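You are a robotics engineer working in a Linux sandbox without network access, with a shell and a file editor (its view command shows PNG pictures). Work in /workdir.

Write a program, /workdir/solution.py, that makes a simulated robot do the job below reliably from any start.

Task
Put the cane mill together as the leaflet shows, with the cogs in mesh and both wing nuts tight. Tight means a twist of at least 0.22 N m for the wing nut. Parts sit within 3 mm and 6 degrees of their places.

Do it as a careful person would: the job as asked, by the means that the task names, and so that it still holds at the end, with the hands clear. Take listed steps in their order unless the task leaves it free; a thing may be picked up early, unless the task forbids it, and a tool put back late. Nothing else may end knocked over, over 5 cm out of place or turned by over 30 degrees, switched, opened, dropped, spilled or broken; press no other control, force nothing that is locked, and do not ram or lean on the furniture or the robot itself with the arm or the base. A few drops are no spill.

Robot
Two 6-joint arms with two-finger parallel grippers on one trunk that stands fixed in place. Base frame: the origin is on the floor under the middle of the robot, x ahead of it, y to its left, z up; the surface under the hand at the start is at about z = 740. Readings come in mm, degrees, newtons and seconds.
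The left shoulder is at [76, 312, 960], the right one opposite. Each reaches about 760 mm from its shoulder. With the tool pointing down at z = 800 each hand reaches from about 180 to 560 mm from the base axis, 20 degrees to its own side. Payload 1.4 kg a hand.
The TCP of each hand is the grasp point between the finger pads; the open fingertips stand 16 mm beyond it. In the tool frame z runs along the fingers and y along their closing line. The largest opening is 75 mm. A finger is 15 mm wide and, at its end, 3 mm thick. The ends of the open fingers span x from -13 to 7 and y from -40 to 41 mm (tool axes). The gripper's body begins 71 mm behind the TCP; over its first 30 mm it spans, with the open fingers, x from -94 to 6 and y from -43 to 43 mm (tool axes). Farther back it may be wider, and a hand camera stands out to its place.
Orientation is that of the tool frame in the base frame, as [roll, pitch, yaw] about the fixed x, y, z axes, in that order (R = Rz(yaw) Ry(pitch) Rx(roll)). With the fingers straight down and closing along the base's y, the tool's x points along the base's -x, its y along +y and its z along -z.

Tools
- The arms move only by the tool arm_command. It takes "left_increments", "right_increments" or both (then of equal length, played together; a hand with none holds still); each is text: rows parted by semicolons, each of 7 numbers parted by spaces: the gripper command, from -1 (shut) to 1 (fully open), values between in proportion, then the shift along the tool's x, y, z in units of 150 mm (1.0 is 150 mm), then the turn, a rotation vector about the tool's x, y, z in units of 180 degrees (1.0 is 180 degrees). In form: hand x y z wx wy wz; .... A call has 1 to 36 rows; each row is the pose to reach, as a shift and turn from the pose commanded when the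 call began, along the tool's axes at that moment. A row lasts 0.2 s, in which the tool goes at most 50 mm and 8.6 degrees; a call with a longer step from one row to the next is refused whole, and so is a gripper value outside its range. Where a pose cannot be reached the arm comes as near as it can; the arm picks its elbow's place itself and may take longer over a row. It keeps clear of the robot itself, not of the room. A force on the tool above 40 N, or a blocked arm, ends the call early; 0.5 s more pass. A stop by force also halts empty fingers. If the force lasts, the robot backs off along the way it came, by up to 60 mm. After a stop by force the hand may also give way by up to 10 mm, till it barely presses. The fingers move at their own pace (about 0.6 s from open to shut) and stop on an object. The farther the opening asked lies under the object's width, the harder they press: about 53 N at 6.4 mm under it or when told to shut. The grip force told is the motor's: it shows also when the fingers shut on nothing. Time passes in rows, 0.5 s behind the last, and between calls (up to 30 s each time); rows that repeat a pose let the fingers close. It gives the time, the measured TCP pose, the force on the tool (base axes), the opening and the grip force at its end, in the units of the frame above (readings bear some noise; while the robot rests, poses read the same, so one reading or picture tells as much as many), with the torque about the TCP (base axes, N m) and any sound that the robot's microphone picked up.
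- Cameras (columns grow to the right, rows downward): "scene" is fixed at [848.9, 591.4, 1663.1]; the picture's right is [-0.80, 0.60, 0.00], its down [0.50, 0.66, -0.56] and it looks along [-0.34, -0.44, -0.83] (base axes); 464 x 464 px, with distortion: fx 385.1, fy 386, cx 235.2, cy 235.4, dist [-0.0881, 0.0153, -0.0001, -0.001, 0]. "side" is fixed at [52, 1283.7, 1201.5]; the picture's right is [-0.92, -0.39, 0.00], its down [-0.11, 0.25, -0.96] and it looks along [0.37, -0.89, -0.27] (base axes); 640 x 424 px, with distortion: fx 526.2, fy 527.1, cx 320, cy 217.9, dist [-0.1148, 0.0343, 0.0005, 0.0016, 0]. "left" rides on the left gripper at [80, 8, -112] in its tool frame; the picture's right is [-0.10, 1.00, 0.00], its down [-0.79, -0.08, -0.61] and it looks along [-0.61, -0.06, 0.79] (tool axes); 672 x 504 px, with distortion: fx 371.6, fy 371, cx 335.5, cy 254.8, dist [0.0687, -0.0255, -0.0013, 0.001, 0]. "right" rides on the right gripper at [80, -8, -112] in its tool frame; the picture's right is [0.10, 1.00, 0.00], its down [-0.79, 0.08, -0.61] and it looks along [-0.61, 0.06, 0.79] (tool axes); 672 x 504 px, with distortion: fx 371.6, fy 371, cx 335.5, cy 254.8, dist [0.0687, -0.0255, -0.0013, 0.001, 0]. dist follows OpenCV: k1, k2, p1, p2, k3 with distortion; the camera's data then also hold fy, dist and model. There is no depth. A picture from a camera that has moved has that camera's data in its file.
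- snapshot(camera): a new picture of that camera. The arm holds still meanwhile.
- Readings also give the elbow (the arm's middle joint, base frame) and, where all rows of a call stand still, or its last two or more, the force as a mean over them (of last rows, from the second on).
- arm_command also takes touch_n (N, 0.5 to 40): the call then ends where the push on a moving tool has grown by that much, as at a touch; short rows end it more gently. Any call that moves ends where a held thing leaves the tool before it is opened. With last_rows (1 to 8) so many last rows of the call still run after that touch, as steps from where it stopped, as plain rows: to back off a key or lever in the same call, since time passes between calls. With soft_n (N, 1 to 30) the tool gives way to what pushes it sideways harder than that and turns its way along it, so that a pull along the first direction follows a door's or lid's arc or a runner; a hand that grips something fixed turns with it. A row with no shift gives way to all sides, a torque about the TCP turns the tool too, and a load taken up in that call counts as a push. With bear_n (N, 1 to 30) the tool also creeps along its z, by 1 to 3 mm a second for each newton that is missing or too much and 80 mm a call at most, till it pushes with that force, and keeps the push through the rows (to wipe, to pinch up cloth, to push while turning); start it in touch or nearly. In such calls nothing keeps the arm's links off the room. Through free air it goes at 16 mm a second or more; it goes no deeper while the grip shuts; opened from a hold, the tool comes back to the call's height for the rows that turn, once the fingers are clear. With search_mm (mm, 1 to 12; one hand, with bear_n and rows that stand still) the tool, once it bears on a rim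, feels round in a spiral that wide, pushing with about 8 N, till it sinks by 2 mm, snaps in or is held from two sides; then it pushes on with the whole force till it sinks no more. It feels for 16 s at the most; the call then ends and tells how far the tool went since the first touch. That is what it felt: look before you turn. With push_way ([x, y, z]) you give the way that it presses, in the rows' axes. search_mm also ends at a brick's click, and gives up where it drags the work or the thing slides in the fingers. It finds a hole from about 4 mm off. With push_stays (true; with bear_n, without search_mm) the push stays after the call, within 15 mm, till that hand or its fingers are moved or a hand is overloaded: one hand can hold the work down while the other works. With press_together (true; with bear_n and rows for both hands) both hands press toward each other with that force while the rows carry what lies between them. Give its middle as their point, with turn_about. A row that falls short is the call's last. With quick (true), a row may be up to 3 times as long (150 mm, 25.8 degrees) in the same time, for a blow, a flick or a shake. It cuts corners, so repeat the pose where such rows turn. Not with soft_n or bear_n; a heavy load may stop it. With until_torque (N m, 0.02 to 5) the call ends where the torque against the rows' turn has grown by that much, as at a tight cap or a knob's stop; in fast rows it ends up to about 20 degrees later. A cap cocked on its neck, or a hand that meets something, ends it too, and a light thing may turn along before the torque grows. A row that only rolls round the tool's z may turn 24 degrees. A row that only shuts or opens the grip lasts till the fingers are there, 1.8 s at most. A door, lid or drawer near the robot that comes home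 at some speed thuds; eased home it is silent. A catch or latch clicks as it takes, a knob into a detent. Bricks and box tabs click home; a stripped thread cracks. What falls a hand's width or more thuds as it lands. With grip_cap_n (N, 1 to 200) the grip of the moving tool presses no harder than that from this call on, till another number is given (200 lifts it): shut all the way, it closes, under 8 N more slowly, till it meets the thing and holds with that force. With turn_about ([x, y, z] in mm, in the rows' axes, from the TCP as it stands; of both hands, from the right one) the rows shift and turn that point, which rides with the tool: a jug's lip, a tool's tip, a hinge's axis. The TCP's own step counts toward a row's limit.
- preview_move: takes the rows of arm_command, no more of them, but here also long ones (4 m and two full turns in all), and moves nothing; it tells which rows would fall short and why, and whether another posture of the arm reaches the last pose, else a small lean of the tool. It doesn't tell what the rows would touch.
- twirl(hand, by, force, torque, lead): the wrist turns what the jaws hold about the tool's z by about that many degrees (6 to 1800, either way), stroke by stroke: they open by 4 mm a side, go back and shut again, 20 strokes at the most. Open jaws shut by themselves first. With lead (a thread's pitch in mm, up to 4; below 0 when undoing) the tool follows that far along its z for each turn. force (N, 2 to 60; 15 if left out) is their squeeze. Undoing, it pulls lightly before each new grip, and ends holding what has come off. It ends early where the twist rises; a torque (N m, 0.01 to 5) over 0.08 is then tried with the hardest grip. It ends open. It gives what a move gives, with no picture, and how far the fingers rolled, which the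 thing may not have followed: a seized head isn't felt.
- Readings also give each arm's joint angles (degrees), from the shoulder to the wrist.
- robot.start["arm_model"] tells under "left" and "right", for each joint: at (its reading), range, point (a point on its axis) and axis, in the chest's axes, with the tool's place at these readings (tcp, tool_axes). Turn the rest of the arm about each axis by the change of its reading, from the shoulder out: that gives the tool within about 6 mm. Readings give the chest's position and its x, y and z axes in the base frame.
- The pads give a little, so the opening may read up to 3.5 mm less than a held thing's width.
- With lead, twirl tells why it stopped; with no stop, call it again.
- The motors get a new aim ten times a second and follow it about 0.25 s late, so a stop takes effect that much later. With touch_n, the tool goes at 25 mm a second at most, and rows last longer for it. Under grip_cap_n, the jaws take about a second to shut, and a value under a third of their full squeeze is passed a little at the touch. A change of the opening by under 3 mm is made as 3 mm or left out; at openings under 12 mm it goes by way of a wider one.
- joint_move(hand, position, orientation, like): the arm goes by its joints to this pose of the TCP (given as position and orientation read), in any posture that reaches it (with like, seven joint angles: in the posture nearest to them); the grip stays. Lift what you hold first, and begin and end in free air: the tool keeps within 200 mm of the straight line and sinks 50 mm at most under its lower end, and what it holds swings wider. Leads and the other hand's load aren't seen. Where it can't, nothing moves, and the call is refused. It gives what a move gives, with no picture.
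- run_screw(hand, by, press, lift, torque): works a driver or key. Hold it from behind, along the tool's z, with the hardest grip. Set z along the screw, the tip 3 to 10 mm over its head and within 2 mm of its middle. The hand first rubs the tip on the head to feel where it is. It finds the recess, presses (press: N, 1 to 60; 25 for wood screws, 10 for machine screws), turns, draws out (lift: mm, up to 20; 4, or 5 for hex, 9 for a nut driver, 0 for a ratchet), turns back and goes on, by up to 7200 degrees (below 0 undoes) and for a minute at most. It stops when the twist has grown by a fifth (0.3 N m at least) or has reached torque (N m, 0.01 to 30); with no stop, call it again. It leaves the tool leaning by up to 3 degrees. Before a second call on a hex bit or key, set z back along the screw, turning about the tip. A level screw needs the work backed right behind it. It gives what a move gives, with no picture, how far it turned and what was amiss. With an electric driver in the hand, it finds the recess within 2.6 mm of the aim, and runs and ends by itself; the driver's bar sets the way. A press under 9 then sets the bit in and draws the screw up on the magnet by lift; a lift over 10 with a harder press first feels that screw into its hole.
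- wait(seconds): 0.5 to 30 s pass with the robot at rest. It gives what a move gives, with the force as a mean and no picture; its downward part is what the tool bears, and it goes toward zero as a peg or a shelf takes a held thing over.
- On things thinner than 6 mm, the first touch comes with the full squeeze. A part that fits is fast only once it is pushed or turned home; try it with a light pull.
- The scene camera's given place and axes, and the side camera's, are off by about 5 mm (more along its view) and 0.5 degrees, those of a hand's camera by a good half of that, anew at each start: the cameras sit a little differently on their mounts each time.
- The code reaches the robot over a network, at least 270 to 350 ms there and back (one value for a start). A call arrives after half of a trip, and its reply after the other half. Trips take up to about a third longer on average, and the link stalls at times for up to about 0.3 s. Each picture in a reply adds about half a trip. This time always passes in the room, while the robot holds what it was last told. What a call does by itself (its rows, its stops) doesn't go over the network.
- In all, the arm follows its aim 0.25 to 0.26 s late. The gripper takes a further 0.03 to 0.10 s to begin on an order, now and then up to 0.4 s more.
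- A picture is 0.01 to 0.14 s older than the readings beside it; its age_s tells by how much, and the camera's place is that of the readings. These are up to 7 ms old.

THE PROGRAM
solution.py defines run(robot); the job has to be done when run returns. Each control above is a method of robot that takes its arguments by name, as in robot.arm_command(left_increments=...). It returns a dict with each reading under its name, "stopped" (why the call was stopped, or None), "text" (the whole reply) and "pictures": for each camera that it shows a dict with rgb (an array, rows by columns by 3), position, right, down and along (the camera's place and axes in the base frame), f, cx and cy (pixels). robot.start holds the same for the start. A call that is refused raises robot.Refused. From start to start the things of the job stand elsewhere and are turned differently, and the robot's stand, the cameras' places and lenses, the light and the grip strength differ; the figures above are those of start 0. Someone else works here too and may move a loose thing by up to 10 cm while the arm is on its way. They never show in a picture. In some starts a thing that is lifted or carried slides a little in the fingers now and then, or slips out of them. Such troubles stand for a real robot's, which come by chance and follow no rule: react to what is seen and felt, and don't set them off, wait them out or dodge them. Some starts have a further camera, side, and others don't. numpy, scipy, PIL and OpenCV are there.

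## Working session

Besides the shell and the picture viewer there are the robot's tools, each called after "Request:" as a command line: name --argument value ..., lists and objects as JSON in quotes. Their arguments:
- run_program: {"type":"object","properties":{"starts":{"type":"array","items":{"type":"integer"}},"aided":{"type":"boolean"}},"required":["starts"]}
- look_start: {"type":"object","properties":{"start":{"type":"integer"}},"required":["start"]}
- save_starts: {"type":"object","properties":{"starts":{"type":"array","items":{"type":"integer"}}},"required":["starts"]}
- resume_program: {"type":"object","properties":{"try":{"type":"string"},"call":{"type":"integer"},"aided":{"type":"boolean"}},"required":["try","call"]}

Start 0 reads:
t: 0.0
left_position: [246.0, 484.3, 1021.1]
left_orientation: [179.8, 0.1, -179.5]
left_wrist_force: [-0.4, 0.6, 1.2]
left_moment: [-0.01, 0.01, 0.04]
left_width: 75.1
left_finger_force: 0.0
left_joint angles: [-38.7, 5.4, 0.0, 89.5, 84.9, 90.1, -38.2]
left_elbow: [94.9, 328.1, 1222.9]
right_position: [280.7, -441.0, 1019.6]
right_orientation: [-179.6, -0.1, 179.4]
right_wrist_force: [-0.3, -0.4, 0.3]
right_moment: [0.01, 0.0, -0.03]
right_width: 75.1
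right_finger_force: 0.0
right_joint angles: [-27.9, 6.5, 0.0, 88.7, 84.7, 90.4, -27.3]
right_elbow: [103.9, -322.9, 1222.0]
chest position: [0.1, 0.0, 960.1]
chest axes: [[1.0, 0.0, 0.0], [0.0, 1.0, 0.0], [0.0, 0.0, 1.0]]
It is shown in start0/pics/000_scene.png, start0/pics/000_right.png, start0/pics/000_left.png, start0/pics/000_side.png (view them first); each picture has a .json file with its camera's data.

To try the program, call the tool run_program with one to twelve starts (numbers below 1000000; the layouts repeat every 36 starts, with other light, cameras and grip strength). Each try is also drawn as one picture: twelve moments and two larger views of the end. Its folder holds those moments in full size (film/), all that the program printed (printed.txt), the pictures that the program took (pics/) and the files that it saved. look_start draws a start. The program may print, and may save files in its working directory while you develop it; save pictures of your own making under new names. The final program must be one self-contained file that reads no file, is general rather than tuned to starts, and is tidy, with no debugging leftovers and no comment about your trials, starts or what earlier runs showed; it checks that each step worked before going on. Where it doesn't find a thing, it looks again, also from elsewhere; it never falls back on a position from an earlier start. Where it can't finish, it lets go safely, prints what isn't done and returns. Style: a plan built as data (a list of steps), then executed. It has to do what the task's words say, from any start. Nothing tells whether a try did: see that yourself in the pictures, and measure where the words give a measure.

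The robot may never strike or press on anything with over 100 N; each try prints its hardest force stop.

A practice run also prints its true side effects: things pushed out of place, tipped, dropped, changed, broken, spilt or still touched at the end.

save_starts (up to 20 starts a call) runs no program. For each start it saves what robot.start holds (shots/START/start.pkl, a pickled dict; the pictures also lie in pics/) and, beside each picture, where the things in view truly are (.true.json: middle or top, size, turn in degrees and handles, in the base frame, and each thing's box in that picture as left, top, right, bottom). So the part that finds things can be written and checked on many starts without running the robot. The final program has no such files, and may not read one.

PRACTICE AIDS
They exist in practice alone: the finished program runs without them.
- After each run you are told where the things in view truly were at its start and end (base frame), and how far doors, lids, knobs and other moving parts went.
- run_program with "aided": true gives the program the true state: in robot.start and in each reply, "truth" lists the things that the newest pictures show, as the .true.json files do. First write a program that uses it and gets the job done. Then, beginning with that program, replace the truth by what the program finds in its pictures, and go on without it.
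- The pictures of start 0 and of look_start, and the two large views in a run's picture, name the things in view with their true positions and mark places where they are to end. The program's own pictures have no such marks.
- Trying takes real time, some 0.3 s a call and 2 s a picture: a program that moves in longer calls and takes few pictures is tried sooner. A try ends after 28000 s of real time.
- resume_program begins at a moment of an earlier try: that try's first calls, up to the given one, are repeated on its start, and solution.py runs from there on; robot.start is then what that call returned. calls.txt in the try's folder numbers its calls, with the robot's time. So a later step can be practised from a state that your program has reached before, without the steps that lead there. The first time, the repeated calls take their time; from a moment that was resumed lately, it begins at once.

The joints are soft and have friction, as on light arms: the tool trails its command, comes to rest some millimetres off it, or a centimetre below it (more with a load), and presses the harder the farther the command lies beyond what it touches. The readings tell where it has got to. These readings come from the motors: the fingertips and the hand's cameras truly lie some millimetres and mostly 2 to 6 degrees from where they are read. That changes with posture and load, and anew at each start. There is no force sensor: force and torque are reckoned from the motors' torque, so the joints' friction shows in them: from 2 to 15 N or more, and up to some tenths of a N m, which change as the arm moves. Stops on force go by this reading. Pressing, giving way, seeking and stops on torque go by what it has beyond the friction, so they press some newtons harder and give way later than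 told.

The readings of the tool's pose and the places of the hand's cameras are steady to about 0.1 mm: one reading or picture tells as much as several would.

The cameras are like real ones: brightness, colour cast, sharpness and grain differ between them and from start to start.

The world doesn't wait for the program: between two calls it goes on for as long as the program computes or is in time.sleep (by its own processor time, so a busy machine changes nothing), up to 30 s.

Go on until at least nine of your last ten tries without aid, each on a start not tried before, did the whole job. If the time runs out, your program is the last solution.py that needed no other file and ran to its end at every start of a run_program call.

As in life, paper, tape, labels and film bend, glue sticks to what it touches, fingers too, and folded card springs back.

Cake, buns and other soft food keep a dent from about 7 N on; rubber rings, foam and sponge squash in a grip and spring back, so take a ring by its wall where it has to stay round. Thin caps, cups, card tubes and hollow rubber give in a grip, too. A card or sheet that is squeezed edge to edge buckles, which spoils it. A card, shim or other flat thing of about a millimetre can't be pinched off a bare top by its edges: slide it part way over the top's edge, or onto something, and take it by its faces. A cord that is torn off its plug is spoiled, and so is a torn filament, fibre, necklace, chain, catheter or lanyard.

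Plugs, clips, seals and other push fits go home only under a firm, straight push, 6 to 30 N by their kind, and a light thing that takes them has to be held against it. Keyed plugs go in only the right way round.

```bash
cd /workdir; ls -laR . | head -50; cat start0/pics/*.json; nproc; free -g; python3 -c "import cv2,scipy,numpy;print(cv2.__version__,scipy.__version__,numpy.__version__)"; pip list 2>/dev/null
```

```text
.:
total 16
drwxr-xr-x  4 agent agent 4096 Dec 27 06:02 .
drwxr-xr-x 22 root  root  4096 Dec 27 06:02 ..
drwxr-xr-x  2 agent agent 4096 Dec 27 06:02 pics
drwxr-xr-x  3 agent agent 4096 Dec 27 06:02 start0

./pics:
total 8
drwxr-xr-x 2 agent agent 4096 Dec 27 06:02 .
drwxr-xr-x 4 agent agent 4096 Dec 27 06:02 ..

./start0:
total 12
drwxr-xr-x 3 agent agent 4096 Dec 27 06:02 .
drwxr-xr-x 4 agent agent 4096 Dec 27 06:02 ..
drwxr-xr-x 2 agent agent 4096 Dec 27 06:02 pics

./start0/pics:
total 1560
drwxr-xr-x 2 agent agent   4096 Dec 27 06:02 .
drwxr-xr-x 3 agent agent   4096 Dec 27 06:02 ..
-rw-r--r-- 1 agent agent    275 Jan  1  1970 000_left.json
-rw-r--r-- 1 agent agent 410300 Jan  1  1970 000_left.png
-rw-r--r-- 1 agent agent    275 Jan  1  1970 000_right.json
-rw-r--r-- 1 agent agent 419591 Jan  1  1970 000_right.png
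-rw-r--r-- 1 agent agent    274 Jan  1  1970 000_scene.json
-rw-r--r-- 1 agent agent 332078 Jan  1  1970 000_scene.png
-rw-r--r-- 1 agent agent    274 Jan  1  1970 000_side.json
-rw-r--r-- 1 agent agent 400884 Jan  1  1970 000_side.png
{"position": [164.8, 491.0, 1132.2], "right": [0.0885, 0.9961, 0.0036], "down": [0.7869, -0.0721, 0.6129], "along": [0.6107, -0.0514, -0.7901], "f": 371.6, "cx": 335.5, "cy": 254.8, "fy": 371.0, "dist": [0.0687, -0.0255, -0.0013, 0.001, 0], "model": "radial", "age_s": 0.036}{"position": [201.1, -448.1, 1130.7], "right": [-0.0868, 0.9962, -0.0067], "down": [0.7887, 0.0728, 0.6105], "along": [0.6087, 0.0477, -0.792], "f": 371.6, "cx": 335.5, "cy": 254.8, "fy": 371.0, "dist": [0.0687, -0.0255, -0.0013, 0.001, 0], "model": "radial", "age_s": 0.026}{"position": [848.9, 591.4, 1663.1], "right": [-0.7982, 0.6024, 0.0], "down": [0.5003, 0.663, -0.5568], "along": [-0.3354, -0.4445, -0.8306], "f": 385.1, "cx": 235.2, "cy": 235.4, "fy": 386.0, "dist": [-0.0881, 0.0153, -0.0001, -0.001, 0], "model": "radial", "age_s": 0.046}{"position": [52.0, 1283.7, 1201.5], "right": [-0.9213, -0.3889, 0.0], "down": [-0.1064, 0.2521, -0.9618], "along": [0.374, -0.8861, -0.2736], "f": 526.2, "cx": 320.0, "cy": 217.9, "fy": 527.1, "dist": [-0.1148, 0.0343, 0.0005, 0.0016, 0], "model": "radial", "age_s": 0.086}2
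               total        used        free      shared  buff/cache   available
Mem:               3           0           3           0           0           3
Swap:              0           0           0
4.12.0 1.16.1 2.3.5
```

View /workdir/start0/pics/000_scene.png

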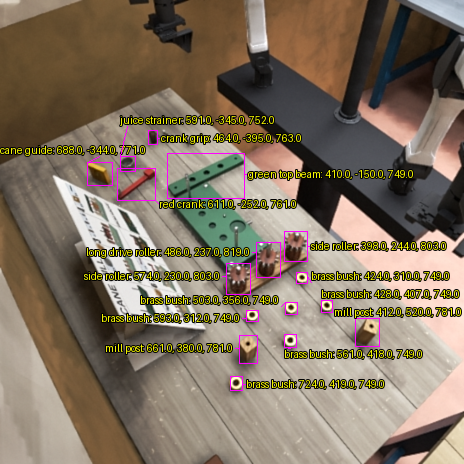

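View /workdir/start0/pics/000_right.png

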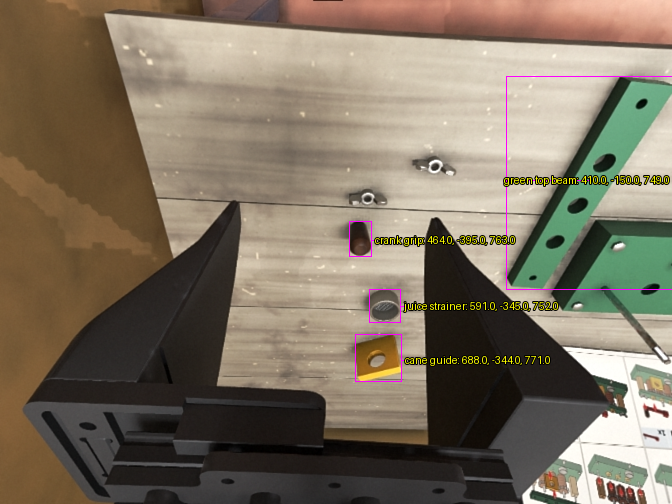

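View /workdir/start0/pics/000_left.png

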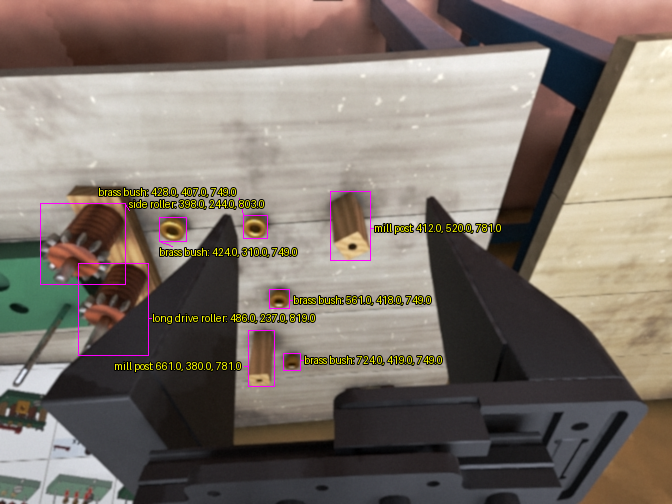

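View /workdir/start0/pics/000_side.png

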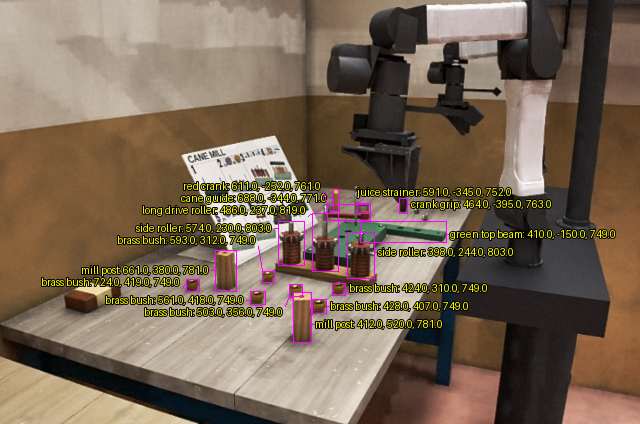

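Request:
save_starts --starts '[0,1,2,3,4,5,6,7,8,9,10,11,12,13,14,15,16,17,18,19]'

```text
shots/0: start.pkl, pics/000_scene.true.json, pics/000_right.true.json, pics/000_left.true.json, pics/000_side.true.json
shots/1: start.pkl, pics/000_scene.true.json, pics/000_right.true.json, pics/000_left.true.json, pics/000_side.true.json
shots/2: start.pkl, pics/000_scene.true.json, pics/000_right.true.json, pics/000_left.true.json, pics/000_side.true.json
shots/3: start.pkl, pics/000_scene.true.json, pics/000_right.true.json, pics/000_left.true.json, pics/000_side.true.json
shots/4: start.pkl, pics/000_scene.true.json, pics/000_right.true.json, pics/000_left.true.json, pics/000_side.true.json
shots/5: start.pkl, pics/000_scene.true.json, pics/000_right.true.json, pics/000_left.true.json, pics/000_side.true.json
shots/6: start.pkl, pics/000_scene.true.json, pics/000_right.true.json, pics/000_left.true.json, pics/000_side.true.json
shots/7: start.pkl, pics/000_scene.true.json, pics/000_right.true.json, pics/000_left.true.json, pics/000_side.true.json
shots/8: start.pkl, pics/000_scene.true.json, pics/000_right.true.json, pics/000_left.true.json, pics/000_side.true.json
shots/9: start.pkl, pics/000_scene.true.json, pics/000_right.true.json, pics/000_left.true.json, pics/000_side.true.json
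shots/10: start.pkl, pics/000_scene.true.json, pics/000_right.true.json, pics/000_left.true.json, pics/000_side.true.json
shots/11: start.pkl, pics/000_scene.true.json, pics/000_right.true.json, pics/000_left.true.json, pics/000_side.true.json
shots/12: start.pkl, pics/000_scene.true.json, pics/000_right.true.json, pics/000_left.true.json, pics/000_side.true.json
shots/13: start.pkl, pics/000_scene.true.json, pics/000_right.true.json, pics/000_left.true.json, pics/000_side.true.json
shots/14: start.pkl, pics/000_scene.true.json, pics/000_right.true.json, pics/000_left.true.json, pics/000_side.true.json
shots/15: start.pkl, pics/000_scene.true.json, pics/000_right.true.json, pics/000_left.true.json, pics/000_side.true.json
shots/16: start.pkl, pics/000_scene.true.json, pics/000_right.true.json, pics/000_left.true.json, pics/000_side.true.json
shots/17: start.pkl, pics/000_scene.true.json, pics/000_right.true.json, pics/000_left.true.json, pics/000_side.true.json
shots/18: start.pkl, pics/000_scene.true.json, pics/000_right.true.json, pics/000_left.true.json, pics/000_side.true.json
shots/19: start.pkl, pics/000_scene.true.json, pics/000_right.true.json, pics/000_left.true.json, pics/000_side.true.json
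```

Request:
look_start --start 1

```text
t: 0.0
left_position: [230.1, 494.3, 1022.2]
left_orientation: [179.1, 0.3, -179.5]
left_wrist_force: [-0.4, 0.4, -0.3]
left_moment: [0.02, -0.01, 0.0]
left_width: 74.9
left_finger_force: 0.0
left_joint angles: [-42.0, 3.7, 0.0, 91.1, 84.4, 90.4, -41.5]
left_elbow: [87.9, 325.1, 1222.9]
right_position: [260.7, -78.8, 1022.1]
right_orientation: [-179.9, 0.1, -179.1]
right_wrist_force: [-0.4, -0.6, -0.5]
right_moment: [0.02, 0.04, -0.01]
right_width: 74.9
right_finger_force: 0.1
right_joint angles: [42.3, 13.6, 0.0, 79.7, 86.7, 90.1, 41.4]
right_elbow: [120.9, -245.1, 1217.0]
chest position: [0.0, -0.0, 960.0]
chest axes: [[1.0, 0.0, 0.0], [0.0, 1.0, 0.0], [0.0, 0.0, 1.0]]
pictures: runs/002_start1/pics/000_scene.png, runs/002_start1/pics/000_right.png, runs/002_start1/pics/000_left.png, runs/002_start1/pics/000_side.png
```

```bash
cd /workdir; ls shots/0/pics shots/1/pics; cat shots/0/pics/000_scene.true.json; echo; python3 -c "
import pickle,pprint
d=pickle.load(open('shots/0/start.pkl','rb'))
for k,v in d.items():
    if k=='pictures':
        for c,p in v.items(): print(c,{a:(b if a!='rgb' else b.shape) for a,b in p.items()})
    else: print(k,':',v)
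"
```

```text
shots/0/pics:
000_left.json
000_left.png
000_left.true.json
000_right.json
000_right.png
000_right.true.json
000_scene.json
000_scene.png
000_scene.true.json
000_side.json
000_side.png
000_side.true.json

shots/1/pics:
000_left.json
000_left.png
000_left.true.json
000_right.json
000_right.png
000_right.true.json
000_scene.json
000_scene.png
000_scene.true.json
000_side.json
000_side.png
000_side.true.json
{"time_s": 0.0, "things": [{"name": "brass bush", "centre": [424.0, 310.0, 749.0], "size": [28.0, 28.0, 19.0], "yaw": -95.0, "tilt": 0, "foot_top_z": [740.0, 759.0], "box": [296, 272, 307, 283]}, {"name": "brass bush", "centre": [503.0, 356.0, 749.0], "size": [28.0, 28.0, 19.0], "yaw": -66.0, "tilt": 0, "foot_top_z": [740.0, 759.0], "box": [285, 302, 297, 314]}, {"name": "brass bush", "centre": [593.0, 312.0, 749.0], "size": [28.0, 28.0, 19.0], "yaw": -102.0, "tilt": 0, "foot_top_z": [740.0, 759.0], "box": [246, 310, 258, 321]}, {"name": "brass bush", "centre": [428.0, 407.0, 749.0], "size": [28.0, 28.0, 19.0], "yaw": -54.0, "tilt": 0, "foot_top_z": [740.0, 759.0], "box": [321, 300, 332, 312]}, {"name": "brass bush", "centre": [561.0, 418.0, 749.0], "size": [28.0, 28.0, 19.0], "yaw": -53.0, "tilt": 0, "foot_top_z": [740.0, 759.0], "box": [284, 334, 296, 347]}, {"name": "brass bush", "centre": [724.0, 419.0, 749.0], "size": [28.0, 28.0, 19.0], "yaw": -62.0, "tilt": 0, "foot_top_z": [740.0, 759.0], "box": [230, 376, 242, 390]}, {"name": "long drive roller", "centre": [486.0, 237.0, 819.0], "size": [58.0, 58.0, 147.0], "yaw": -94.0, "tilt": 0, "foot_top_z": [746.0, 893.0], "box": [256, 242, 280, 277]}, {"name": "side roller", "centre": [398.0, 244.0, 803.0], "size": [58.0, 58.0, 114.0], "yaw": -94.0, "tilt": 0, "foot_top_z": [746.0, 860.0], "box": [284, 231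, 307, 261]}, {"name": "side roller", "centre": [574.0, 230.0, 803.0], "size": [58.0, 58.0, 114.0], "yaw": -94.0, "tilt": 0, "foot_top_z": [746.0, 860.0], "box": [226, 263, 250, 294]}, {"name": "mill post", "centre": [412.0, 520.0, 781.0], "size": [30.0, 30.0, 82.0], "yaw": -62.0, "tilt": 0, "foot_top_z": [740.0, 822.0], "box": [355, 318, 379, 346]}, {"name": "mill post", "centre": [661.0, 380.0, 781.0], "size": [30.0, 30.0, 82.0], "yaw": -91.0, "tilt": 0, "foot_top_z": [740.0, 822.0], "box": [239, 335, 257, 363]}, {"name": "green top beam", "centre": [410.0, -150.0, 749.0], "size": [260.0, 44.0, 18.0], "yaw": -3.0, "tilt": 0, "foot_top_z": [740.0, 758.0], "box": [167, 153, 244, 198]}, {"name": "cane guide", "centre": [688.0, -344.0, 771.0], "size": [66.0, 14.0, 62.0], "yaw": -65.0, "tilt": 0, "foot_top_z": [740.0, 802.0], "box": [87, 162, 112, 185]}, {"name": "juice strainer", "centre": [591.0, -345.0, 752.0], "size": [44.0, 44.0, 24.0], "yaw": -106.0, "tilt": 0, "foot_top_z": [740.0, 764.0], "box": [120, 156, 135, 171]}, {"name": "red crank", "centre": [611.0, -252.0, 761.0], "size": [141.0, 26.0, 43.0], "yaw": 12.0, "tilt": 0, "foot_top_z": [740.0, 783.0], "box": [117, 168, 155, 200]}, {"name": "crank grip", "centre": [464.0, -395.0, 763.0], "size": [26.0, 26.0, 46.0], "yaw": -118.0, "tilt": 0, "foot_top_z": [740.0, 786.0], "box": [148, 130, 157, 144]}]}
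stopped : None
text : t: 0.0
left_position: [246.0, 484.3, 1021.1]
left_orientation: [179.8, 0.1, -179.5]
left_wrist_force: [-0.4, 0.6, 1.2]
left_moment: [-0.01, 0.01, 0.04]
left_width: 75.1
left_finger_force: 0.0
left_joint angles: [-38.7, 5.4, 0.0, 89.5, 84.9, 90.1, -38.2]
left_elbow: [94.9, 328.1, 1222.9]
right_position: [280.7, -441.0, 1019.6]
right_orientation: [-179.6, -0.1, 179.4]
right_wrist_force: [-0.3, -0.4, 0.3]
right_moment: [0.01, 0.0, -0.03]
right_width: 75.1
right_finger_force: 0.0
right_joint angles: [-27.9, 6.5, 0.0, 88.7, 84.7, 90.4, -27.3]
right_elbow: [103.9, -322.9, 1222.0]
chest position: [0.1, 0.0, 960.1]
chest axes: [[1.0, 0.0, 0.0], [0.0, 1.0, 0.0], [0.0, 0.0, 1.0]]
t : 0.0
left_position : [246.0, 484.3, 1021.1]
left_orientation : [179.8, 0.1, -179.5]
left_wrist_force : [-0.4, 0.6, 1.2]
left_moment : [-0.01, 0.01, 0.04]
left_width : 75.1
left_finger_force : 0.0
left_joint angles : [-38.7, 5.4, 0.0, 89.5, 84.9, 90.1, -38.2]
left_elbow : [94.9, 328.1, 1222.9]
right_position : [280.7, -441.0, 1019.6]
right_orientation : [-179.6, -0.1, 179.4]
right_wrist_force : [-0.3, -0.4, 0.3]
right_moment : [0.01, 0.0, -0.03]
right_width : 75.1
right_finger_force : 0.0
right_joint angles : [-27.9, 6.5, 0.0, 88.7, 84.7, 90.4, -27.3]
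right_elbow : [103.9, -322.9, 1222.0]
chest position : [0.1, 0.0, 960.1]
chest axes : [[1.0, 0.0, 0.0], [0.0, 1.0, 0.0], [0.0, 0.0, 1.0]]
scene {'position': array([ 848.9,  591.4, 1663.1]), 'right': array([-0.7982,  0.6024,  0.    ]), 'down': array([ 0.5003,  0.663 , -0.5568]), 'along': array([-0.3354, -0.4445, -0.8306]), 'f': 385.1, 'cx': 235.2, 'cy': 235.4, 'fy': 386.0, 'dist': array([-0.0881,  0.0153, -0.0001, -0.001 ,  0.    ]), 'model': 'radial', 'age_s': 0.046, 'rgb': (464, 464, 3)}
right {'position': array([ 201.1, -448.1, 1130.7]), 'right': array([-0.0868,  0.9962, -0.0067]), 'down': array([0.7887, 0.0728, 0.6105]), 'along': array([ 0.6087,  0.0477, -0.792 ]), 'f': 371.6, 'cx': 335.5, 'cy': 254.8, 'fy': 371.0, 'dist': array([ 0.0687, -0.0255, -0.0013,  0.001 ,  0.    ]), 'model': 'radial', 'age_s': 0.026, 'rgb': (504, 672, 3)}
left {'position': array([ 164.8,  491. , 1132.2]), 'right': array([0.0885, 0.9961, 0.0036]), 'down': array([ 0.7869, -0.0721,  0.6129]), 'along': array([ 0.6107, -0.0514, -0.7901]), 'f': 371.6, 'cx': 335.5, 'cy': 254.8, 'fy': 371.0, 'dist': array([ 0.0687, -0.0255, -0.0013,  0.001 ,  0.    ]), 'model': 'radial', 'age_s': 0.036, 'rgb': (504, 672, 3)}
side {'position': array([  52. , 1283.7, 1201.5]), 'right': array([-0.9213, -0.3889,  0.    ]), 'down': array([-0.1064,  0.2521, -0.9618]), 'along': array([ 0.374 , -0.8861, -0.2736]), 'f': 526.2, 'cx': 320.0, 'cy': 217.9, 'fy': 527.1, 'dist': array([-0.1148,  0.0343,  0.0005,  0.0016,  0.    ]), 'model': 'radial', 'age_s': 0.086, 'rgb': (424, 640, 3)}
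arm_model : {'left': {'at': [-38.71, 5.41, 0.0, 89.55, 84.87, 90.08, -38.16], 'range': [[-148.0, 173.0], [-88.0, 118.0], [0.0, 0.0], [2.0, 175.0], [-88.0, 88.0], [2.0, 178.0], [-118.0, 118.0]], 'point': [[60.0, 300.0, -40.9], [75.6, 312.5, 0.0], [75.6, 312.5, 0.0], [95.1, 328.1, 262.8], [289.6, 484.0, 301.4], [320.5, 508.8, 227.5], [289.8, 484.2, 192.1]], 'axis': [[0.0, 0.0, -1.0], [-0.6254, 0.7803, 0.0], [0.0, 0.0, 0.0], [-0.6254, 0.7803, 0.0], [-0.6254, 0.7803, 0.0], [0.7803, 0.6254, 0.0029], [-0.0014, -0.0029, 1.0]], 'slides': [False, False, False, False, False, False, False], 'tcp': [246.0, 484.2, 61.1], 'tool_axes': [[-1.0, -0.0096, -0.0014], [-0.0096, 1.0, 0.0029], [0.0014, 0.0029, -1.0]]}, 'right': {'at': [-27.89, 6.54, 0.0, 88.66, 84.68, 90.4, -27.29], 'range': [[-148.0, 173.0], [-88.0, 118.0], [0.0, 0.0], [2.0, 175.0], [-88.0, 88.0], [2.0, 178.0], [-118.0, 118.0]], 'point': [[60.0, -300.0, -40.9], [77.7, -309.3, 0.0], [77.7, -309.3, 0.0], [104.3, -323.4, 262.3], [324.7, -440.1, 299.8], [359.8, -458.6, 225.9], [324.8, -440.4, 190.5]], 'axis': [[0.0, 0.0, 1.0], [0.4677, 0.8839, 0.0], [0.0, 0.0, 0.0], [0.4677, 0.8839, 0.0], [0.4677, 0.8839, 0.0], [-0.8839, 0.4677, -0.0022], [-0.0013, -0.0072, -1.0]], 'slides': [False, False, False, False, False, False, False], 'tcp': [280.6, -440.9, 59.6], 'tool_axes': [[-0.9999, 0.0104, 0.0013], [0.0104, 0.9999, -0.0073], [-0.0013, -0.0072, -1.0]]}}
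```

View /workdir/runs/002_start1/pics/000_scene.png

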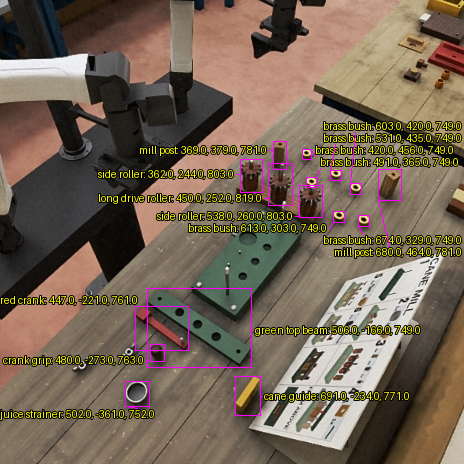

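View /workdir/runs/002_start1/pics/000_right.png

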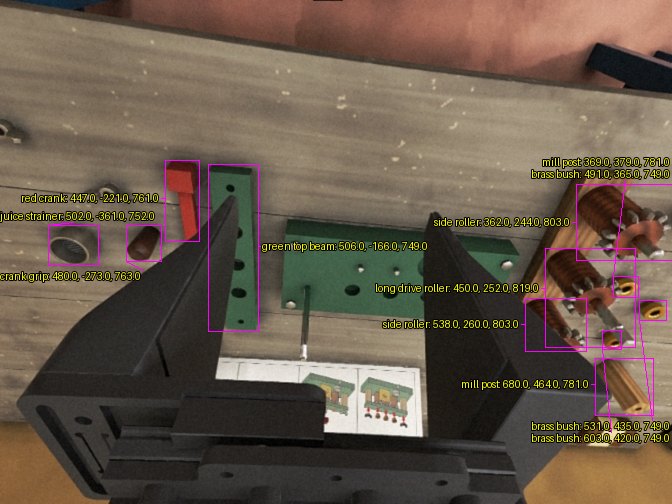

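Request:
save_starts --starts '[20,21,22,23,24,25,26,27,28,29,30,31,32,33,34,35]'

```text
shots/20: start.pkl, pics/000_scene.true.json, pics/000_right.true.json, pics/000_left.true.json, pics/000_side.true.json
shots/21: start.pkl, pics/000_scene.true.json, pics/000_right.true.json, pics/000_left.true.json, pics/000_side.true.json
shots/22: start.pkl, pics/000_scene.true.json, pics/000_right.true.json, pics/000_left.true.json, pics/000_side.true.json
shots/23: start.pkl, pics/000_scene.true.json, pics/000_right.true.json, pics/000_left.true.json, pics/000_side.true.json
shots/24: start.pkl, pics/000_scene.true.json, pics/000_right.true.json, pics/000_left.true.json, pics/000_side.true.json
shots/25: start.pkl, pics/000_scene.true.json, pics/000_right.true.json, pics/000_left.true.json, pics/000_side.true.json
shots/26: start.pkl, pics/000_scene.true.json, pics/000_right.true.json, pics/000_left.true.json, pics/000_side.true.json
shots/27: start.pkl, pics/000_scene.true.json, pics/000_right.true.json, pics/000_left.true.json, pics/000_side.true.json
shots/28: start.pkl, pics/000_scene.true.json, pics/000_right.true.json, pics/000_left.true.json, pics/000_side.true.json
shots/29: start.pkl, pics/000_scene.true.json, pics/000_right.true.json, pics/000_left.true.json, pics/000_side.true.json
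shots/30: start.pkl, pics/000_scene.true.json, pics/000_right.true.json, pics/000_left.true.json, pics/000_side.true.json
shots/31: start.pkl, pics/000_scene.true.json, pics/000_right.true.json, pics/000_left.true.json, pics/000_side.true.json
shots/32: start.pkl, pics/000_scene.true.json, pics/000_right.true.json, pics/000_left.true.json, pics/000_side.true.json
shots/33: start.pkl, pics/000_scene.true.json, pics/000_right.true.json, pics/000_left.true.json, pics/000_side.true.json
shots/34: start.pkl, pics/000_scene.true.json, pics/000_right.true.json, pics/000_left.true.json, pics/000_side.true.json
shots/35: start.pkl, pics/000_scene.true.json, pics/000_right.true.json, pics/000_left.true.json, pics/000_side.true.json
```

```bash
cd /workdir; mkdir -p dev; cat > dev/mont.py <<'E'
import cv2,numpy as np,sys
def mont(files,out,cols=3,scale=1.0,labels=None):
    ims=[cv2.imread(f) if isinstance(f,str) else f for f in files]
    ims=[cv2.resize(i,None,fx=scale,fy=scale,interpolation=cv2.INTER_AREA if scale<1 else cv2.INTER_CUBIC) for i in ims]
    h=max(i.shape[0] for i in ims);w=max(i.shape[1] for i in ims)
    rows=(len(ims)+cols-1)//cols
    M=np.zeros((rows*h,cols*w,3),np.uint8)
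    for k,i in enumerate(ims):
        i=i.copy()
        if labels: cv2.putText(i,str(labels[k]),(4,16),0,0.55,(0,255,255),2)
        M[k//cols*h:k//cols*h+i.shape[0],k%cols*w:k%cols*w+i.shape[1]]=i
    cv2.imwrite(out,M)
E
cd dev; python3 -c "
from mont import *
mont([f'../shots/{i}/pics/000_scene.png' for i in range(12)],'m0.png',4,1.0,list(range(12)))
"
```

```text
(no output)
```

View /workdir/dev/m0.png

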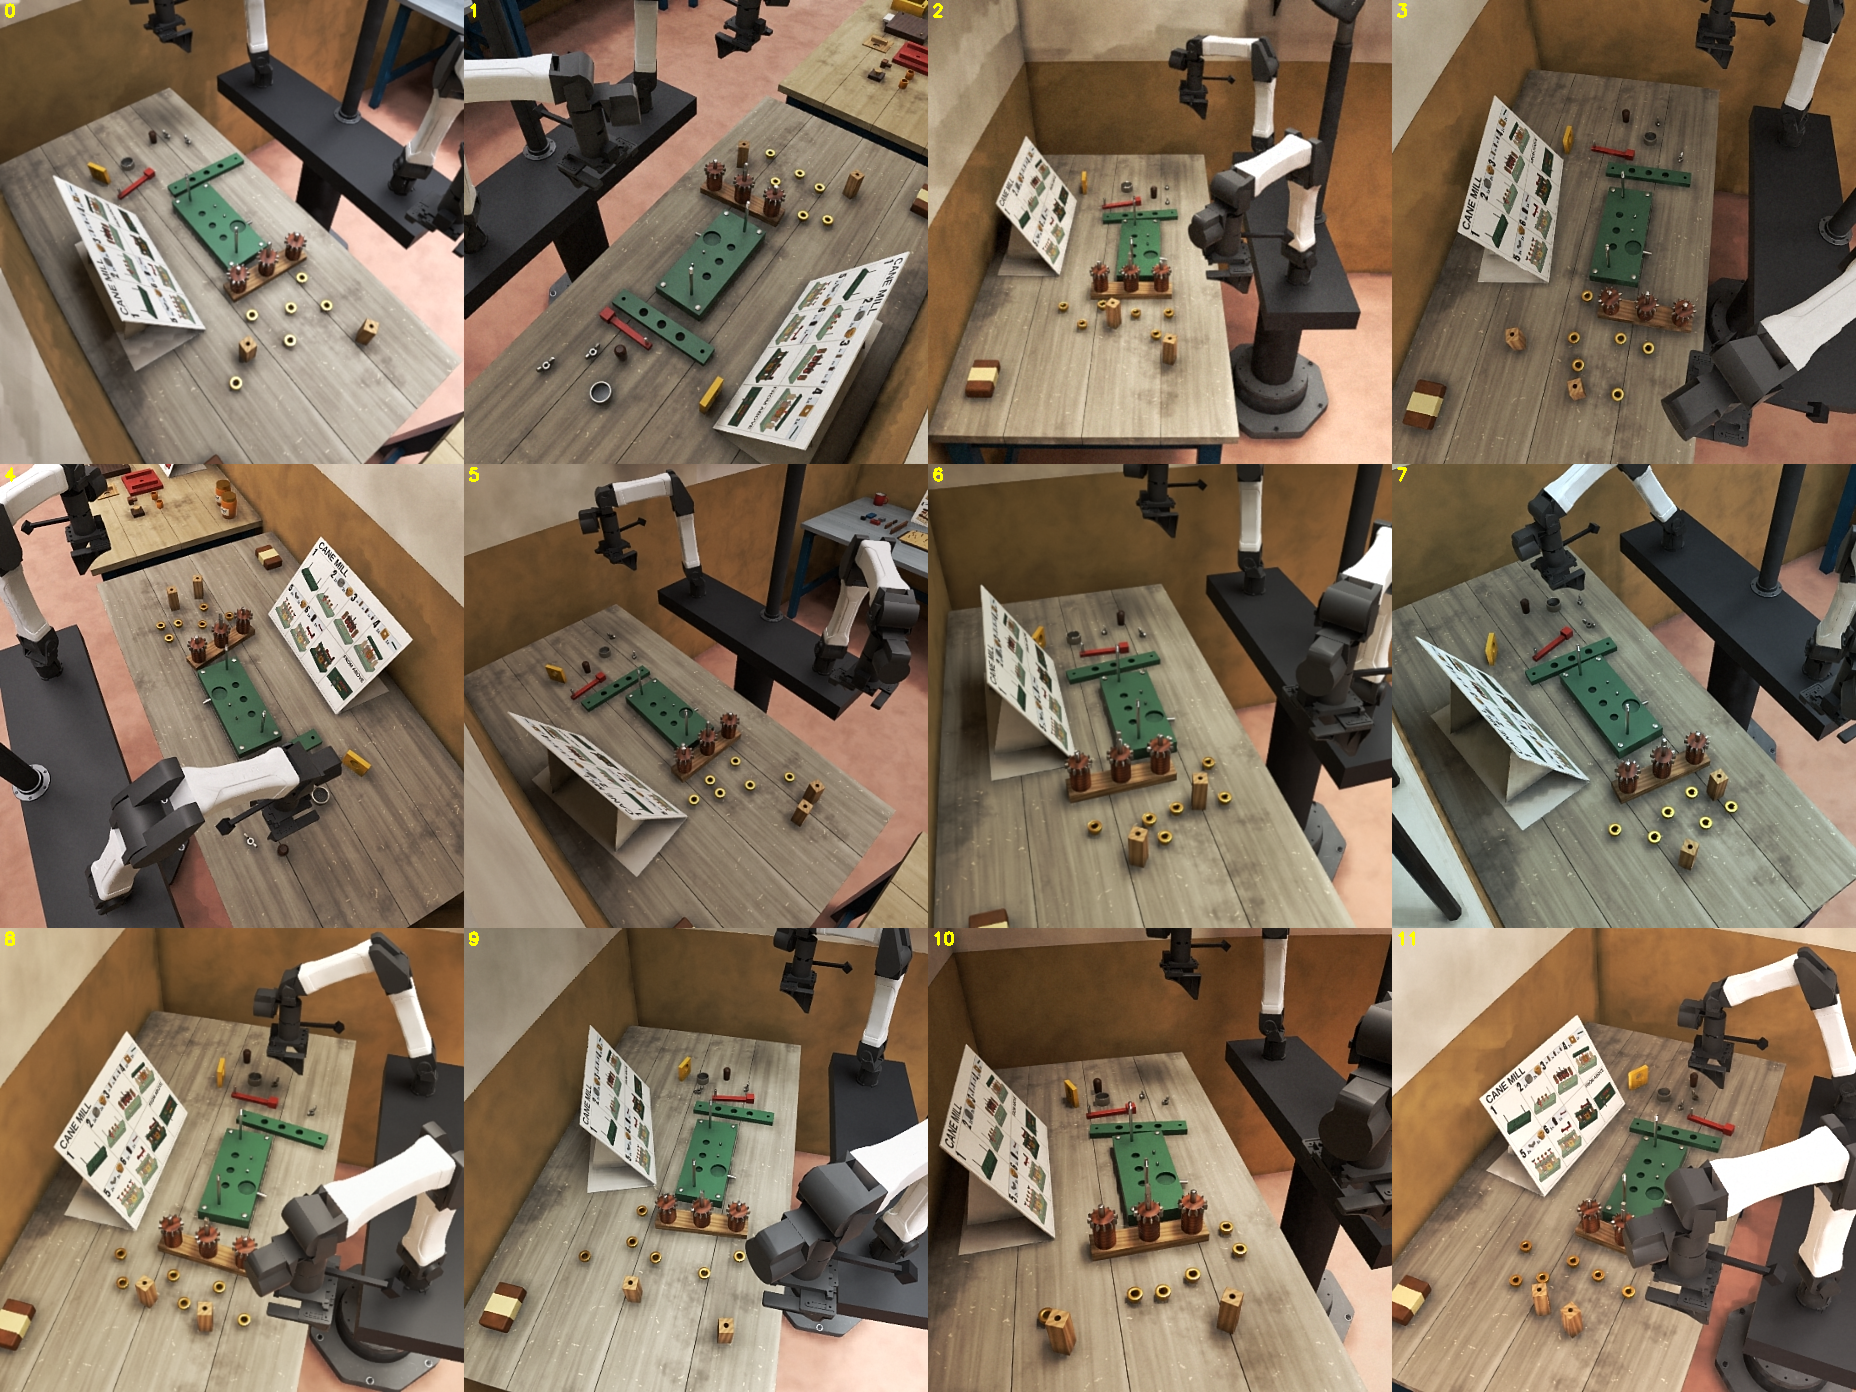

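```bash
cd /workdir; python3 - <<'E'
import json,glob,pickle,collections,numpy as np
allp=collections.defaultdict(list)
for s in range(36):
    seen={}
    for f in glob.glob(f'shots/{s}/pics/*.true.json'):
        for t in json.load(open(f))['things']:
            seen[(t['name'],tuple(t['centre']))]=t
    d=pickle.load(open(f'shots/{s}/start.pkl','rb'))
    print(s,len(seen),list(d['pictures']),d['left_position'],d['right_position'],d['pictures']['scene']['position'],round(d['pictures']['left']['f']),d['pictures']['left']['rgb'].shape)
    for (n,c),t in seen.items(): allp[n].append(list(c)+[t['yaw'],t['foot_top_z'][0]])
for n,v in allp.items():
    v=np.array(v);print(n,len(v),v.min(0),v.max(0))
E
```

```text
0 16 ['scene', 'right', 'left', 'side'] [246.0, 484.3, 1021.1] [280.7, -441.0, 1019.6] [ 848.9  591.4 1663.1] 372 (504, 672, 3)
1 16 ['scene', 'right', 'left', 'side'] [230.1, 494.3, 1022.2] [260.7, -78.8, 1022.1] [ 832.8 -466.1 1696.5] 372 (504, 672, 3)
2 16 ['scene', 'right', 'left', 'side'] [244.6, 485.2, 1019.6] [280.1, -441.5, 1017.9] [ 432.6 1474.7 1865.5] 372 (504, 672, 3)
3 16 ['scene', 'right', 'left', 'side'] [237.5, 490.0, 1019.8] [284.0, -432.2, 1018.7] [ 402.   602.4 1724.4] 372 (504, 672, 3)
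4 16 ['scene', 'right', 'left', 'side'] [231.5, 491.7, 1022.3] [396.2, -300.3, 882.4] [ 251.4 -449.4 1708.3] 372 (504, 672, 3)
5 16 ['scene', 'right', 'left', 'side'] [242.6, 479.3, 1021.1] [277.1, -442.0, 1017.9] [ 921.   640.8 1633.1] 372 (504, 672, 3)
6 16 ['scene', 'right', 'left', 'side'] [245.8, 482.6, 1019.3] [279.6, -442.4, 1019.5] [ 719.5 1086.7 1657.5] 372 (504, 672, 3)
7 16 ['scene', 'right', 'left', 'side'] [231.3, 497.5, 1019.1] [397.9, -300.2, 883.0] [ 953.6  811.5 1905. ] 372 (504, 672, 3)
8 16 ['scene', 'right', 'left', 'side'] [232.9, 494.1, 1019.5] [397.0, -300.4, 883.6] [ 288.2  943.4 1885.4] 372 (504, 672, 3)
9 16 ['scene', 'right', 'left', 'side'] [246.2, 484.7, 1020.0] [280.0, -440.4, 1019.1] [ 380.   749.6 1622.2] 372 (504, 672, 3)
10 16 ['scene', 'right', 'left', 'side'] [253.8, 477.6, 1020.0] [273.6, -450.0, 1018.8] [ 631.9  859.  1438. ] 372 (504, 672, 3)
11 16 ['scene', 'right', 'left', 'side'] [237.3, 483.0, 1023.1] [396.9, -301.4, 883.2] [ 188.4  974.3 1831. ] 372 (504, 672, 3)
12 16 ['scene', 'right', 'left', 'side'] [314.5, 236.9, 1022.6] [397.1, -300.0, 883.4] [ 122.6  541.  1756.7] 372 (504, 672, 3)
13 16 ['scene', 'right', 'left', 'side'] [234.1, 493.2, 1020.1] [397.5, -300.9, 883.6] [ 435.3  789.3 1594. ] 372 (504, 672, 3)
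14 16 ['scene', 'right', 'left', 'side'] [320.9, 231.5, 1022.2] [280.8, -433.9, 1016.6] [  42.6  464.1 1731.7] 372 (504, 672, 3)
15 16 ['scene', 'right', 'left', 'side'] [241.4, 487.7, 1020.1] [282.6, -437.0, 1018.4] [ 362.1  918.1 1957.6] 372 (504, 672, 3)
16 16 ['scene', 'right', 'left', 'side'] [240.0, 488.1, 1019.6] [397.1, -301.2, 882.7] [ 388.5  745.8 1574. ] 372 (504, 672, 3)
17 16 ['scene', 'right', 'left', 'side'] [233.5, 499.3, 1020.2] [396.5, -300.6, 883.1] [ 379.5  670.7 1679.6] 372 (504, 672, 3)
18 16 ['scene', 'right', 'left', 'side'] [234.4, 493.2, 1019.1] [286.0, -428.5, 1017.3] [ 149.5  471.6 1762.2] 372 (504, 672, 3)
19 16 ['scene', 'right', 'left', 'side'] [233.7, 489.6, 1023.6] [258.7, -82.6, 1022.3] [ 518.5  872.8 1992.8] 372 (504, 672, 3)
20 16 ['scene', 'right', 'left', 'side'] [237.6, 492.3, 1019.5] [397.1, -301.5, 882.6] [ 337.1  761.8 1617.6] 372 (504, 672, 3)
21 16 ['scene', 'right', 'left', 'side'] [238.8, 490.2, 1019.1] [283.0, -434.0, 1018.7] [ -65.6 1101.8 2195.9] 372 (504, 672, 3)
22 16 ['scene', 'right', 'left', 'side'] [240.7, 489.6, 1020.0] [284.0, -435.6, 1019.5] [ 454.2 1050.3 1849.3] 372 (504, 672, 3)
23 16 ['scene', 'right', 'left', 'side'] [226.5, 500.1, 1020.7] [397.5, -300.0, 883.2] [ 243.3  570.2 1744.8] 372 (504, 672, 3)
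24 16 ['scene', 'right', 'left', 'side'] [234.2, 499.2, 1019.4] [286.7, -425.9, 1019.6] [ 659.7  878.8 1440.2] 372 (504, 672, 3)
25 16 ['scene', 'right', 'left', 'side'] [242.2, 488.5, 1021.7] [396.8, -300.7, 883.2] [ 530.8  891.  1440. ] 372 (504, 672, 3)
26 16 ['scene', 'right', 'left', 'side'] [243.4, 486.4, 1021.0] [280.3, -436.9, 1019.9] [ 565.8  651.  1704.5] 372 (504, 672, 3)
27 16 ['scene', 'right', 'left', 'side'] [237.5, 496.0, 1019.1] [286.5, -428.9, 1020.2] [ 548.1  677.5 1699.4] 372 (504, 672, 3)
28 16 ['scene', 'right', 'left', 'side'] [239.2, 483.7, 1022.2] [279.8, -438.0, 1018.4] [ 537.7  618.1 1754.2] 372 (504, 672, 3)
29 16 ['scene', 'right', 'left', 'side'] [236.1, 492.5, 1021.7] [396.4, -300.5, 883.3] [ 426.4  866.  1490.3] 372 (504, 672, 3)
30 16 ['scene', 'right', 'left', 'side'] [238.0, 490.9, 1019.3] [282.6, -431.6, 1019.0] [ 770.8  773.4 1516.1] 372 (504, 672, 3)
31 16 ['scene', 'right', 'left', 'side'] [242.0, 485.7, 1020.0] [279.8, -435.5, 1018.3] [ 255.9  740.3 1612.1] 372 (504, 672, 3)
32 16 ['scene', 'right', 'left', 'side'] [239.5, 488.0, 1019.5] [280.0, -432.5, 1017.4] [ 211.8  525.8 1743. ] 372 (504, 672, 3)
33 16 ['scene', 'right', 'left', 'side'] [238.2, 490.7, 1018.7] [283.0, -431.9, 1018.4] [ 661.2  591.6 1736.6] 372 (504, 672, 3)
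34 16 ['scene', 'right', 'left', 'side'] [237.6, 489.8, 1018.3] [396.6, -301.5, 882.5] [ 844.2  516.  1727.4] 372 (504, 672, 3)
35 16 ['scene', 'right', 'left', 'side'] [248.1, 482.4, 1019.6] [277.5, -442.1, 1020.5] [ 964.7  687.3 1489.5] 372 (504, 672, 3)
brass bush 216 [ 351.  230.  749. -128.  740.] [748. 462. 749. -51. 740.]
long drive roller 36 [ 408.  227.  819. -112.  746.] [583. 285. 819. -72. 746.]
side roller 72 [ 320.  207.  803. -112.  746.] [669. 292. 803. -72. 746.]
mill post 72 [ 369.  350.  781. -129.  740.] [709. 540. 781. -53. 740.]
green top beam 36 [ 410. -188.  749.  -10.  740.] [ 580. -145.  749.   13.  740.]
cane guide 36 [ 611. -383.  771. -124.  740.] [ 773. -217.  771.  -50.  740.]
juice strainer 36 [ 439. -375.  752. -121.  740.] [ 667. -245.  752.  -58.  740.]
red crank 36 [ 411. -267.  761.  -16.  740.] [ 635. -217.  761.   16.  740.]
crank grip 36 [ 428. -455.  763. -126.  740.] [ 691. -273.  763.  -51.  740.]
```

```bash
cd /workdir; cat > solution.py <<'E'
import numpy as np, pickle
from scipy.spatial.transform import Rotation as Rot
def R_of(o): return Rot.from_euler('xyz',o,degrees=True).as_matrix()
def ori(yaw=0,pitch=0):
    return Rot.from_euler('z',yaw,degrees=True).as_matrix()@Rot.from_euler('y',-pitch,degrees=True).as_matrix()@np.diag([-1.,1,-1])
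class Arm:
    def __init__(s,robot,h):
        s.r=robot;s.h=h;s.last=robot.start
        s.p=np.array(robot.start[h+'_position']);s.R=R_of(robot.start[h+'_orientation']);s.g=1
    def go(s,p,R,g=None,step=40,**kw):
        if g is not None:s.g=g
        d=s.R.T@(np.array(p,float)-s.p);w=Rot.from_matrix(s.R.T@R).as_rotvec(degrees=True)
        n=int(max(1,np.ceil(np.linalg.norm(d)/step),np.ceil(np.linalg.norm(w)/7)))
        rows=[[s.g,*(d*min(k,n)/n/150),*(w*min(k,n)/n/180)] for k in range(1,n+3)]
        r=s.r.arm_command(**{s.h+'_increments':';'.join(' '.join('%.5f'%v for v in x) for x in rows)},**kw)
        s.p=np.array(p,float);s.R=R;s.last=r
        print('go',s.h,np.round(p,1),'->',r[s.h+'_position'],r[s.h+'_orientation'],r[s.h+'_wrist_force'],r['stopped'],list(r['pictures']))
        return r
def run(robot):
    print(dir(robot))
    L=Arm(robot,'left');Rr=Arm(robot,'right')
    r=L.go([400,250,1020],ori(0,0));print(r['text']);print({k:v for k,v in r.items() if k not in('pictures','text')})
    r=L.go([580,120,1000],ori(-10,35))
    r=robot.snapshot(camera='left');print(r['text']);print({k:v for k,v in r.items() if k not in('pictures','text')})
    for p,R in [([660,150,980],ori(0,45)),([660,60,980],ori(0,45)),([660,-20,980],ori(0,45)),([650,-20,930],ori(0,40)),([650,60,930],ori(0,40)),([650,150,930],ori(0,40))]:
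        L.go(p,R);robot.snapshot(camera='left')
    L.go([550,100,980],ori(0,0));robot.snapshot(camera='left')
    L.go([470,50,950],ori(0,-15));robot.snapshot(camera='left')
    L.go([440,240,950],ori(0,0));robot.snapshot(camera='left')
    L.go([440,400,900],ori(0,0));robot.snapshot(camera='left')
    Rr.go([500,-280,900],ori(0,0));robot.snapshot(camera='right')
    Rr.go([420,-350,850],ori(0,0));robot.snapshot(camera='right')
    Rr.go([620,-300,860],ori(0,0));robot.snapshot(camera='right')
E
```

```text
(no output)
```

Request:
run_program --starts '[0]' --aided true

```text
start 0: the program ran to its end; ended at 37 s after 29 calls; force stops 0; side effects: none; picture: runs/004_start0/film.png
truly, at the start (base frame, mm): brass bush middle [424.0, 310.0, 749.0], turned -95.0 degrees; brass bush middle [503.0, 356.0, 749.0], turned -66.0 degrees; brass bush middle [593.0, 312.0, 749.0], turned -102.0 degrees; brass bush middle [428.0, 407.0, 749.0], turned -54.0 degrees; brass bush middle [561.0, 418.0, 749.0], turned -53.0 degrees; brass bush middle [724.0, 419.0, 749.0], turned -62.0 degrees; long drive roller middle [486.0, 237.0, 819.0], turned -94.0 degrees; side roller middle [398.0, 244.0, 803.0], turned -94.0 degrees; side roller middle [574.0, 230.0, 803.0], turned -94.0 degrees; mill post middle [412.0, 520.0, 781.0], turned -62.0 degrees; mill post middle [661.0, 380.0, 781.0], turned -91.0 degrees; green top beam middle [410.0, -150.0, 749.0], turned -3.0 degrees; cane guide middle [688.0, -344.0, 771.0], turned -65.0 degrees; juice strainer middle [591.0, -345.0, 752.0], turned -106.0 degrees; red crank middle [611.0, -252.0, 761.0], turned 12.0 degrees; crank grip middle [464.0, -395.0, 763.0], turned -118.0 degrees
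truly, at the end (base frame, mm): brass bush middle [424.0, 310.0, 749.0], turned -95.0 degrees; brass bush middle [503.0, 356.0, 749.0], turned -66.0 degrees; brass bush middle [593.0, 312.0, 749.0], turned -102.0 degrees; brass bush middle [428.0, 407.0, 749.0], turned -54.0 degrees; brass bush middle [561.0, 418.0, 749.0], turned -53.0 degrees; brass bush middle [724.0, 419.0, 749.0], turned -62.0 degrees; long drive roller middle [475.0, 316.0, 770.0], turned 128.0 degrees; side roller middle [398.0, 244.0, 803.0], turned -94.0 degrees; side roller middle [574.0, 230.0, 803.0], turned -94.0 degrees; mill post middle [412.0, 520.0, 781.0], turned -62.0 degrees; mill post middle [661.0, 380.0, 781.0], turned -91.0 degrees; green top beam middle [410.0, -150.0, 749.0], turned -3.0 degrees; cane guide middle [688.0, -344.0, 771.0], turned -65.0 degrees; juice strainer middle [591.0, -345.0, 752.0], turned -106.0 degrees; red crank middle [611.0, -252.0, 761.0], turned 12.0 degrees; crank grip middle [464.0, -395.0, 763.0], turned -118.0 degrees
oller', 'centre': [398.0, 244.0, 803.0], 'size': [58.0, 58.0, 114.0], 'yaw': -94.0, 'tilt': 0, 'foot_top_z': [746.0, 860.0]}, {'name': 'side roller', 'centre': [574.0, 230.0, 803.0], 'size': [58.0, 58.0, 114.0], 'yaw': -94.0, 'tilt': 0, 'foot_top_z': [746.0, 860.0]}, {'name': 'mill post', 'centre': [412.0, 520.0, 781.0], 'size': [30.0, 30.0, 82.0], 'yaw': -62.0, 'tilt': 0, 'foot_top_z': [740.0, 822.0]}, {'name': 'mill post', 'centre': [661.0, 380.0, 781.0], 'size': [30.0, 30.0, 82.0], 'yaw': -91.0, 'tilt': 0, 'foot_top_z': [740.0, 822.0]}, {'name': 'green top beam', 'centre': [410.0, -150.0, 749.0], 'size': [260.0, 44.0, 18.0], 'yaw': -3.0, 'tilt': 0, 'foot_top_z': [740.0, 758.0]}, {'name': 'cane guide', 'centre': [688.0, -344.0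, 771.0], 'size': [66.0, 14.0, 62.0], 'yaw': -65.0, 'tilt': 0, 'foot_top_z': [740.0, 802.0]}, {'name': 'juice strainer', 'centre': [591.0, -345.0, 752.0], 'size': [44.0, 44.0, 24.0], 'yaw': -106.0, 'tilt': 0, 'foot_top_z': [740.0, 764.0]}, {'name': 'red crank', 'centre': [611.0, -252.0, 761.0], 'size': [141.0, 26.0, 43.0], 'yaw': 12.0, 'tilt': 0, 'foot_top_z': [740.0, 783.0]}, {'name': 'crank grip', 'centre': [464.0, -395.0, 763.0], 'size': [26.0, 26.0, 46.0], 'yaw': -118.0, 'tilt': 0, 'foot_top_z': [740.0, 786.0]}]}
go left [660 150 980] -> [627.8, 188.5, 983.0] [179.8, 44.4, 179.1] [-3.2, 1.2, -1.4] None []
go left [660  60 980] -> [636.0, 93.9, 1000.8] [-178.3, 47.9, -179.6] [-0.4, 0.9, 0.6] None []
go left [660 -20 980] -> [635.5, 72.1, 980.7] [-179.4, 45.9, 179.6] [-0.6, 0.5, 0.4] None []
go left [650 -20 930] -> [625.8, 74.4, 944.8] [-179.6, 42.5, -179.7] [-4.3, 3.0, -0.9] None []
go left [650  60 930] -> [614.9, 161.8, 903.0] [178.4, 36.5, -179.8] [-1.5, 0.1, -1.6] None []
go left [650 150 930] -> [622.8, 248.6, 914.7] [179.6, 38.5, -179.1] [3.2, -1.0, 0.5] None []
go left [550 100 980] -> [575.6, 221.4, 957.2] [179.5, 20.8, 179.7] [-1.0, -0.6, 0.0] None []
go left [470  50 950] -> [501.6, 172.2, 904.7] [179.5, 4.7, 179.7] [-4.3, 1.5, -1.9] None []
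go left [440 240 950] -> [468.4, 360.1, 881.2] [179.8, 16.5, -179.1] [0.8, 0.0, -0.7] None []
go left [440 400 900] -> [489.2, 520.8, 848.0] [179.2, 19.5, -179.3] [-3.0, -1.6, -0.2] None []
go right [ 500 -280  900] -> [498.7, -280.9, 905.4] [180.0, 0.6, -179.6] [-4.1, -0.2, -1.7] None []
go right [ 420 -350  850] -> [419.1, -350.1, 842.5] [180.0, -1.4, 179.4] [2.1, 0.0, 0.2] None []
go right [ 620 -300  860] -> [541.8, -324.0, 860.8] [-179.8, 2.7, -179.6] [-3.3, 0.2, 0.8] None []
```

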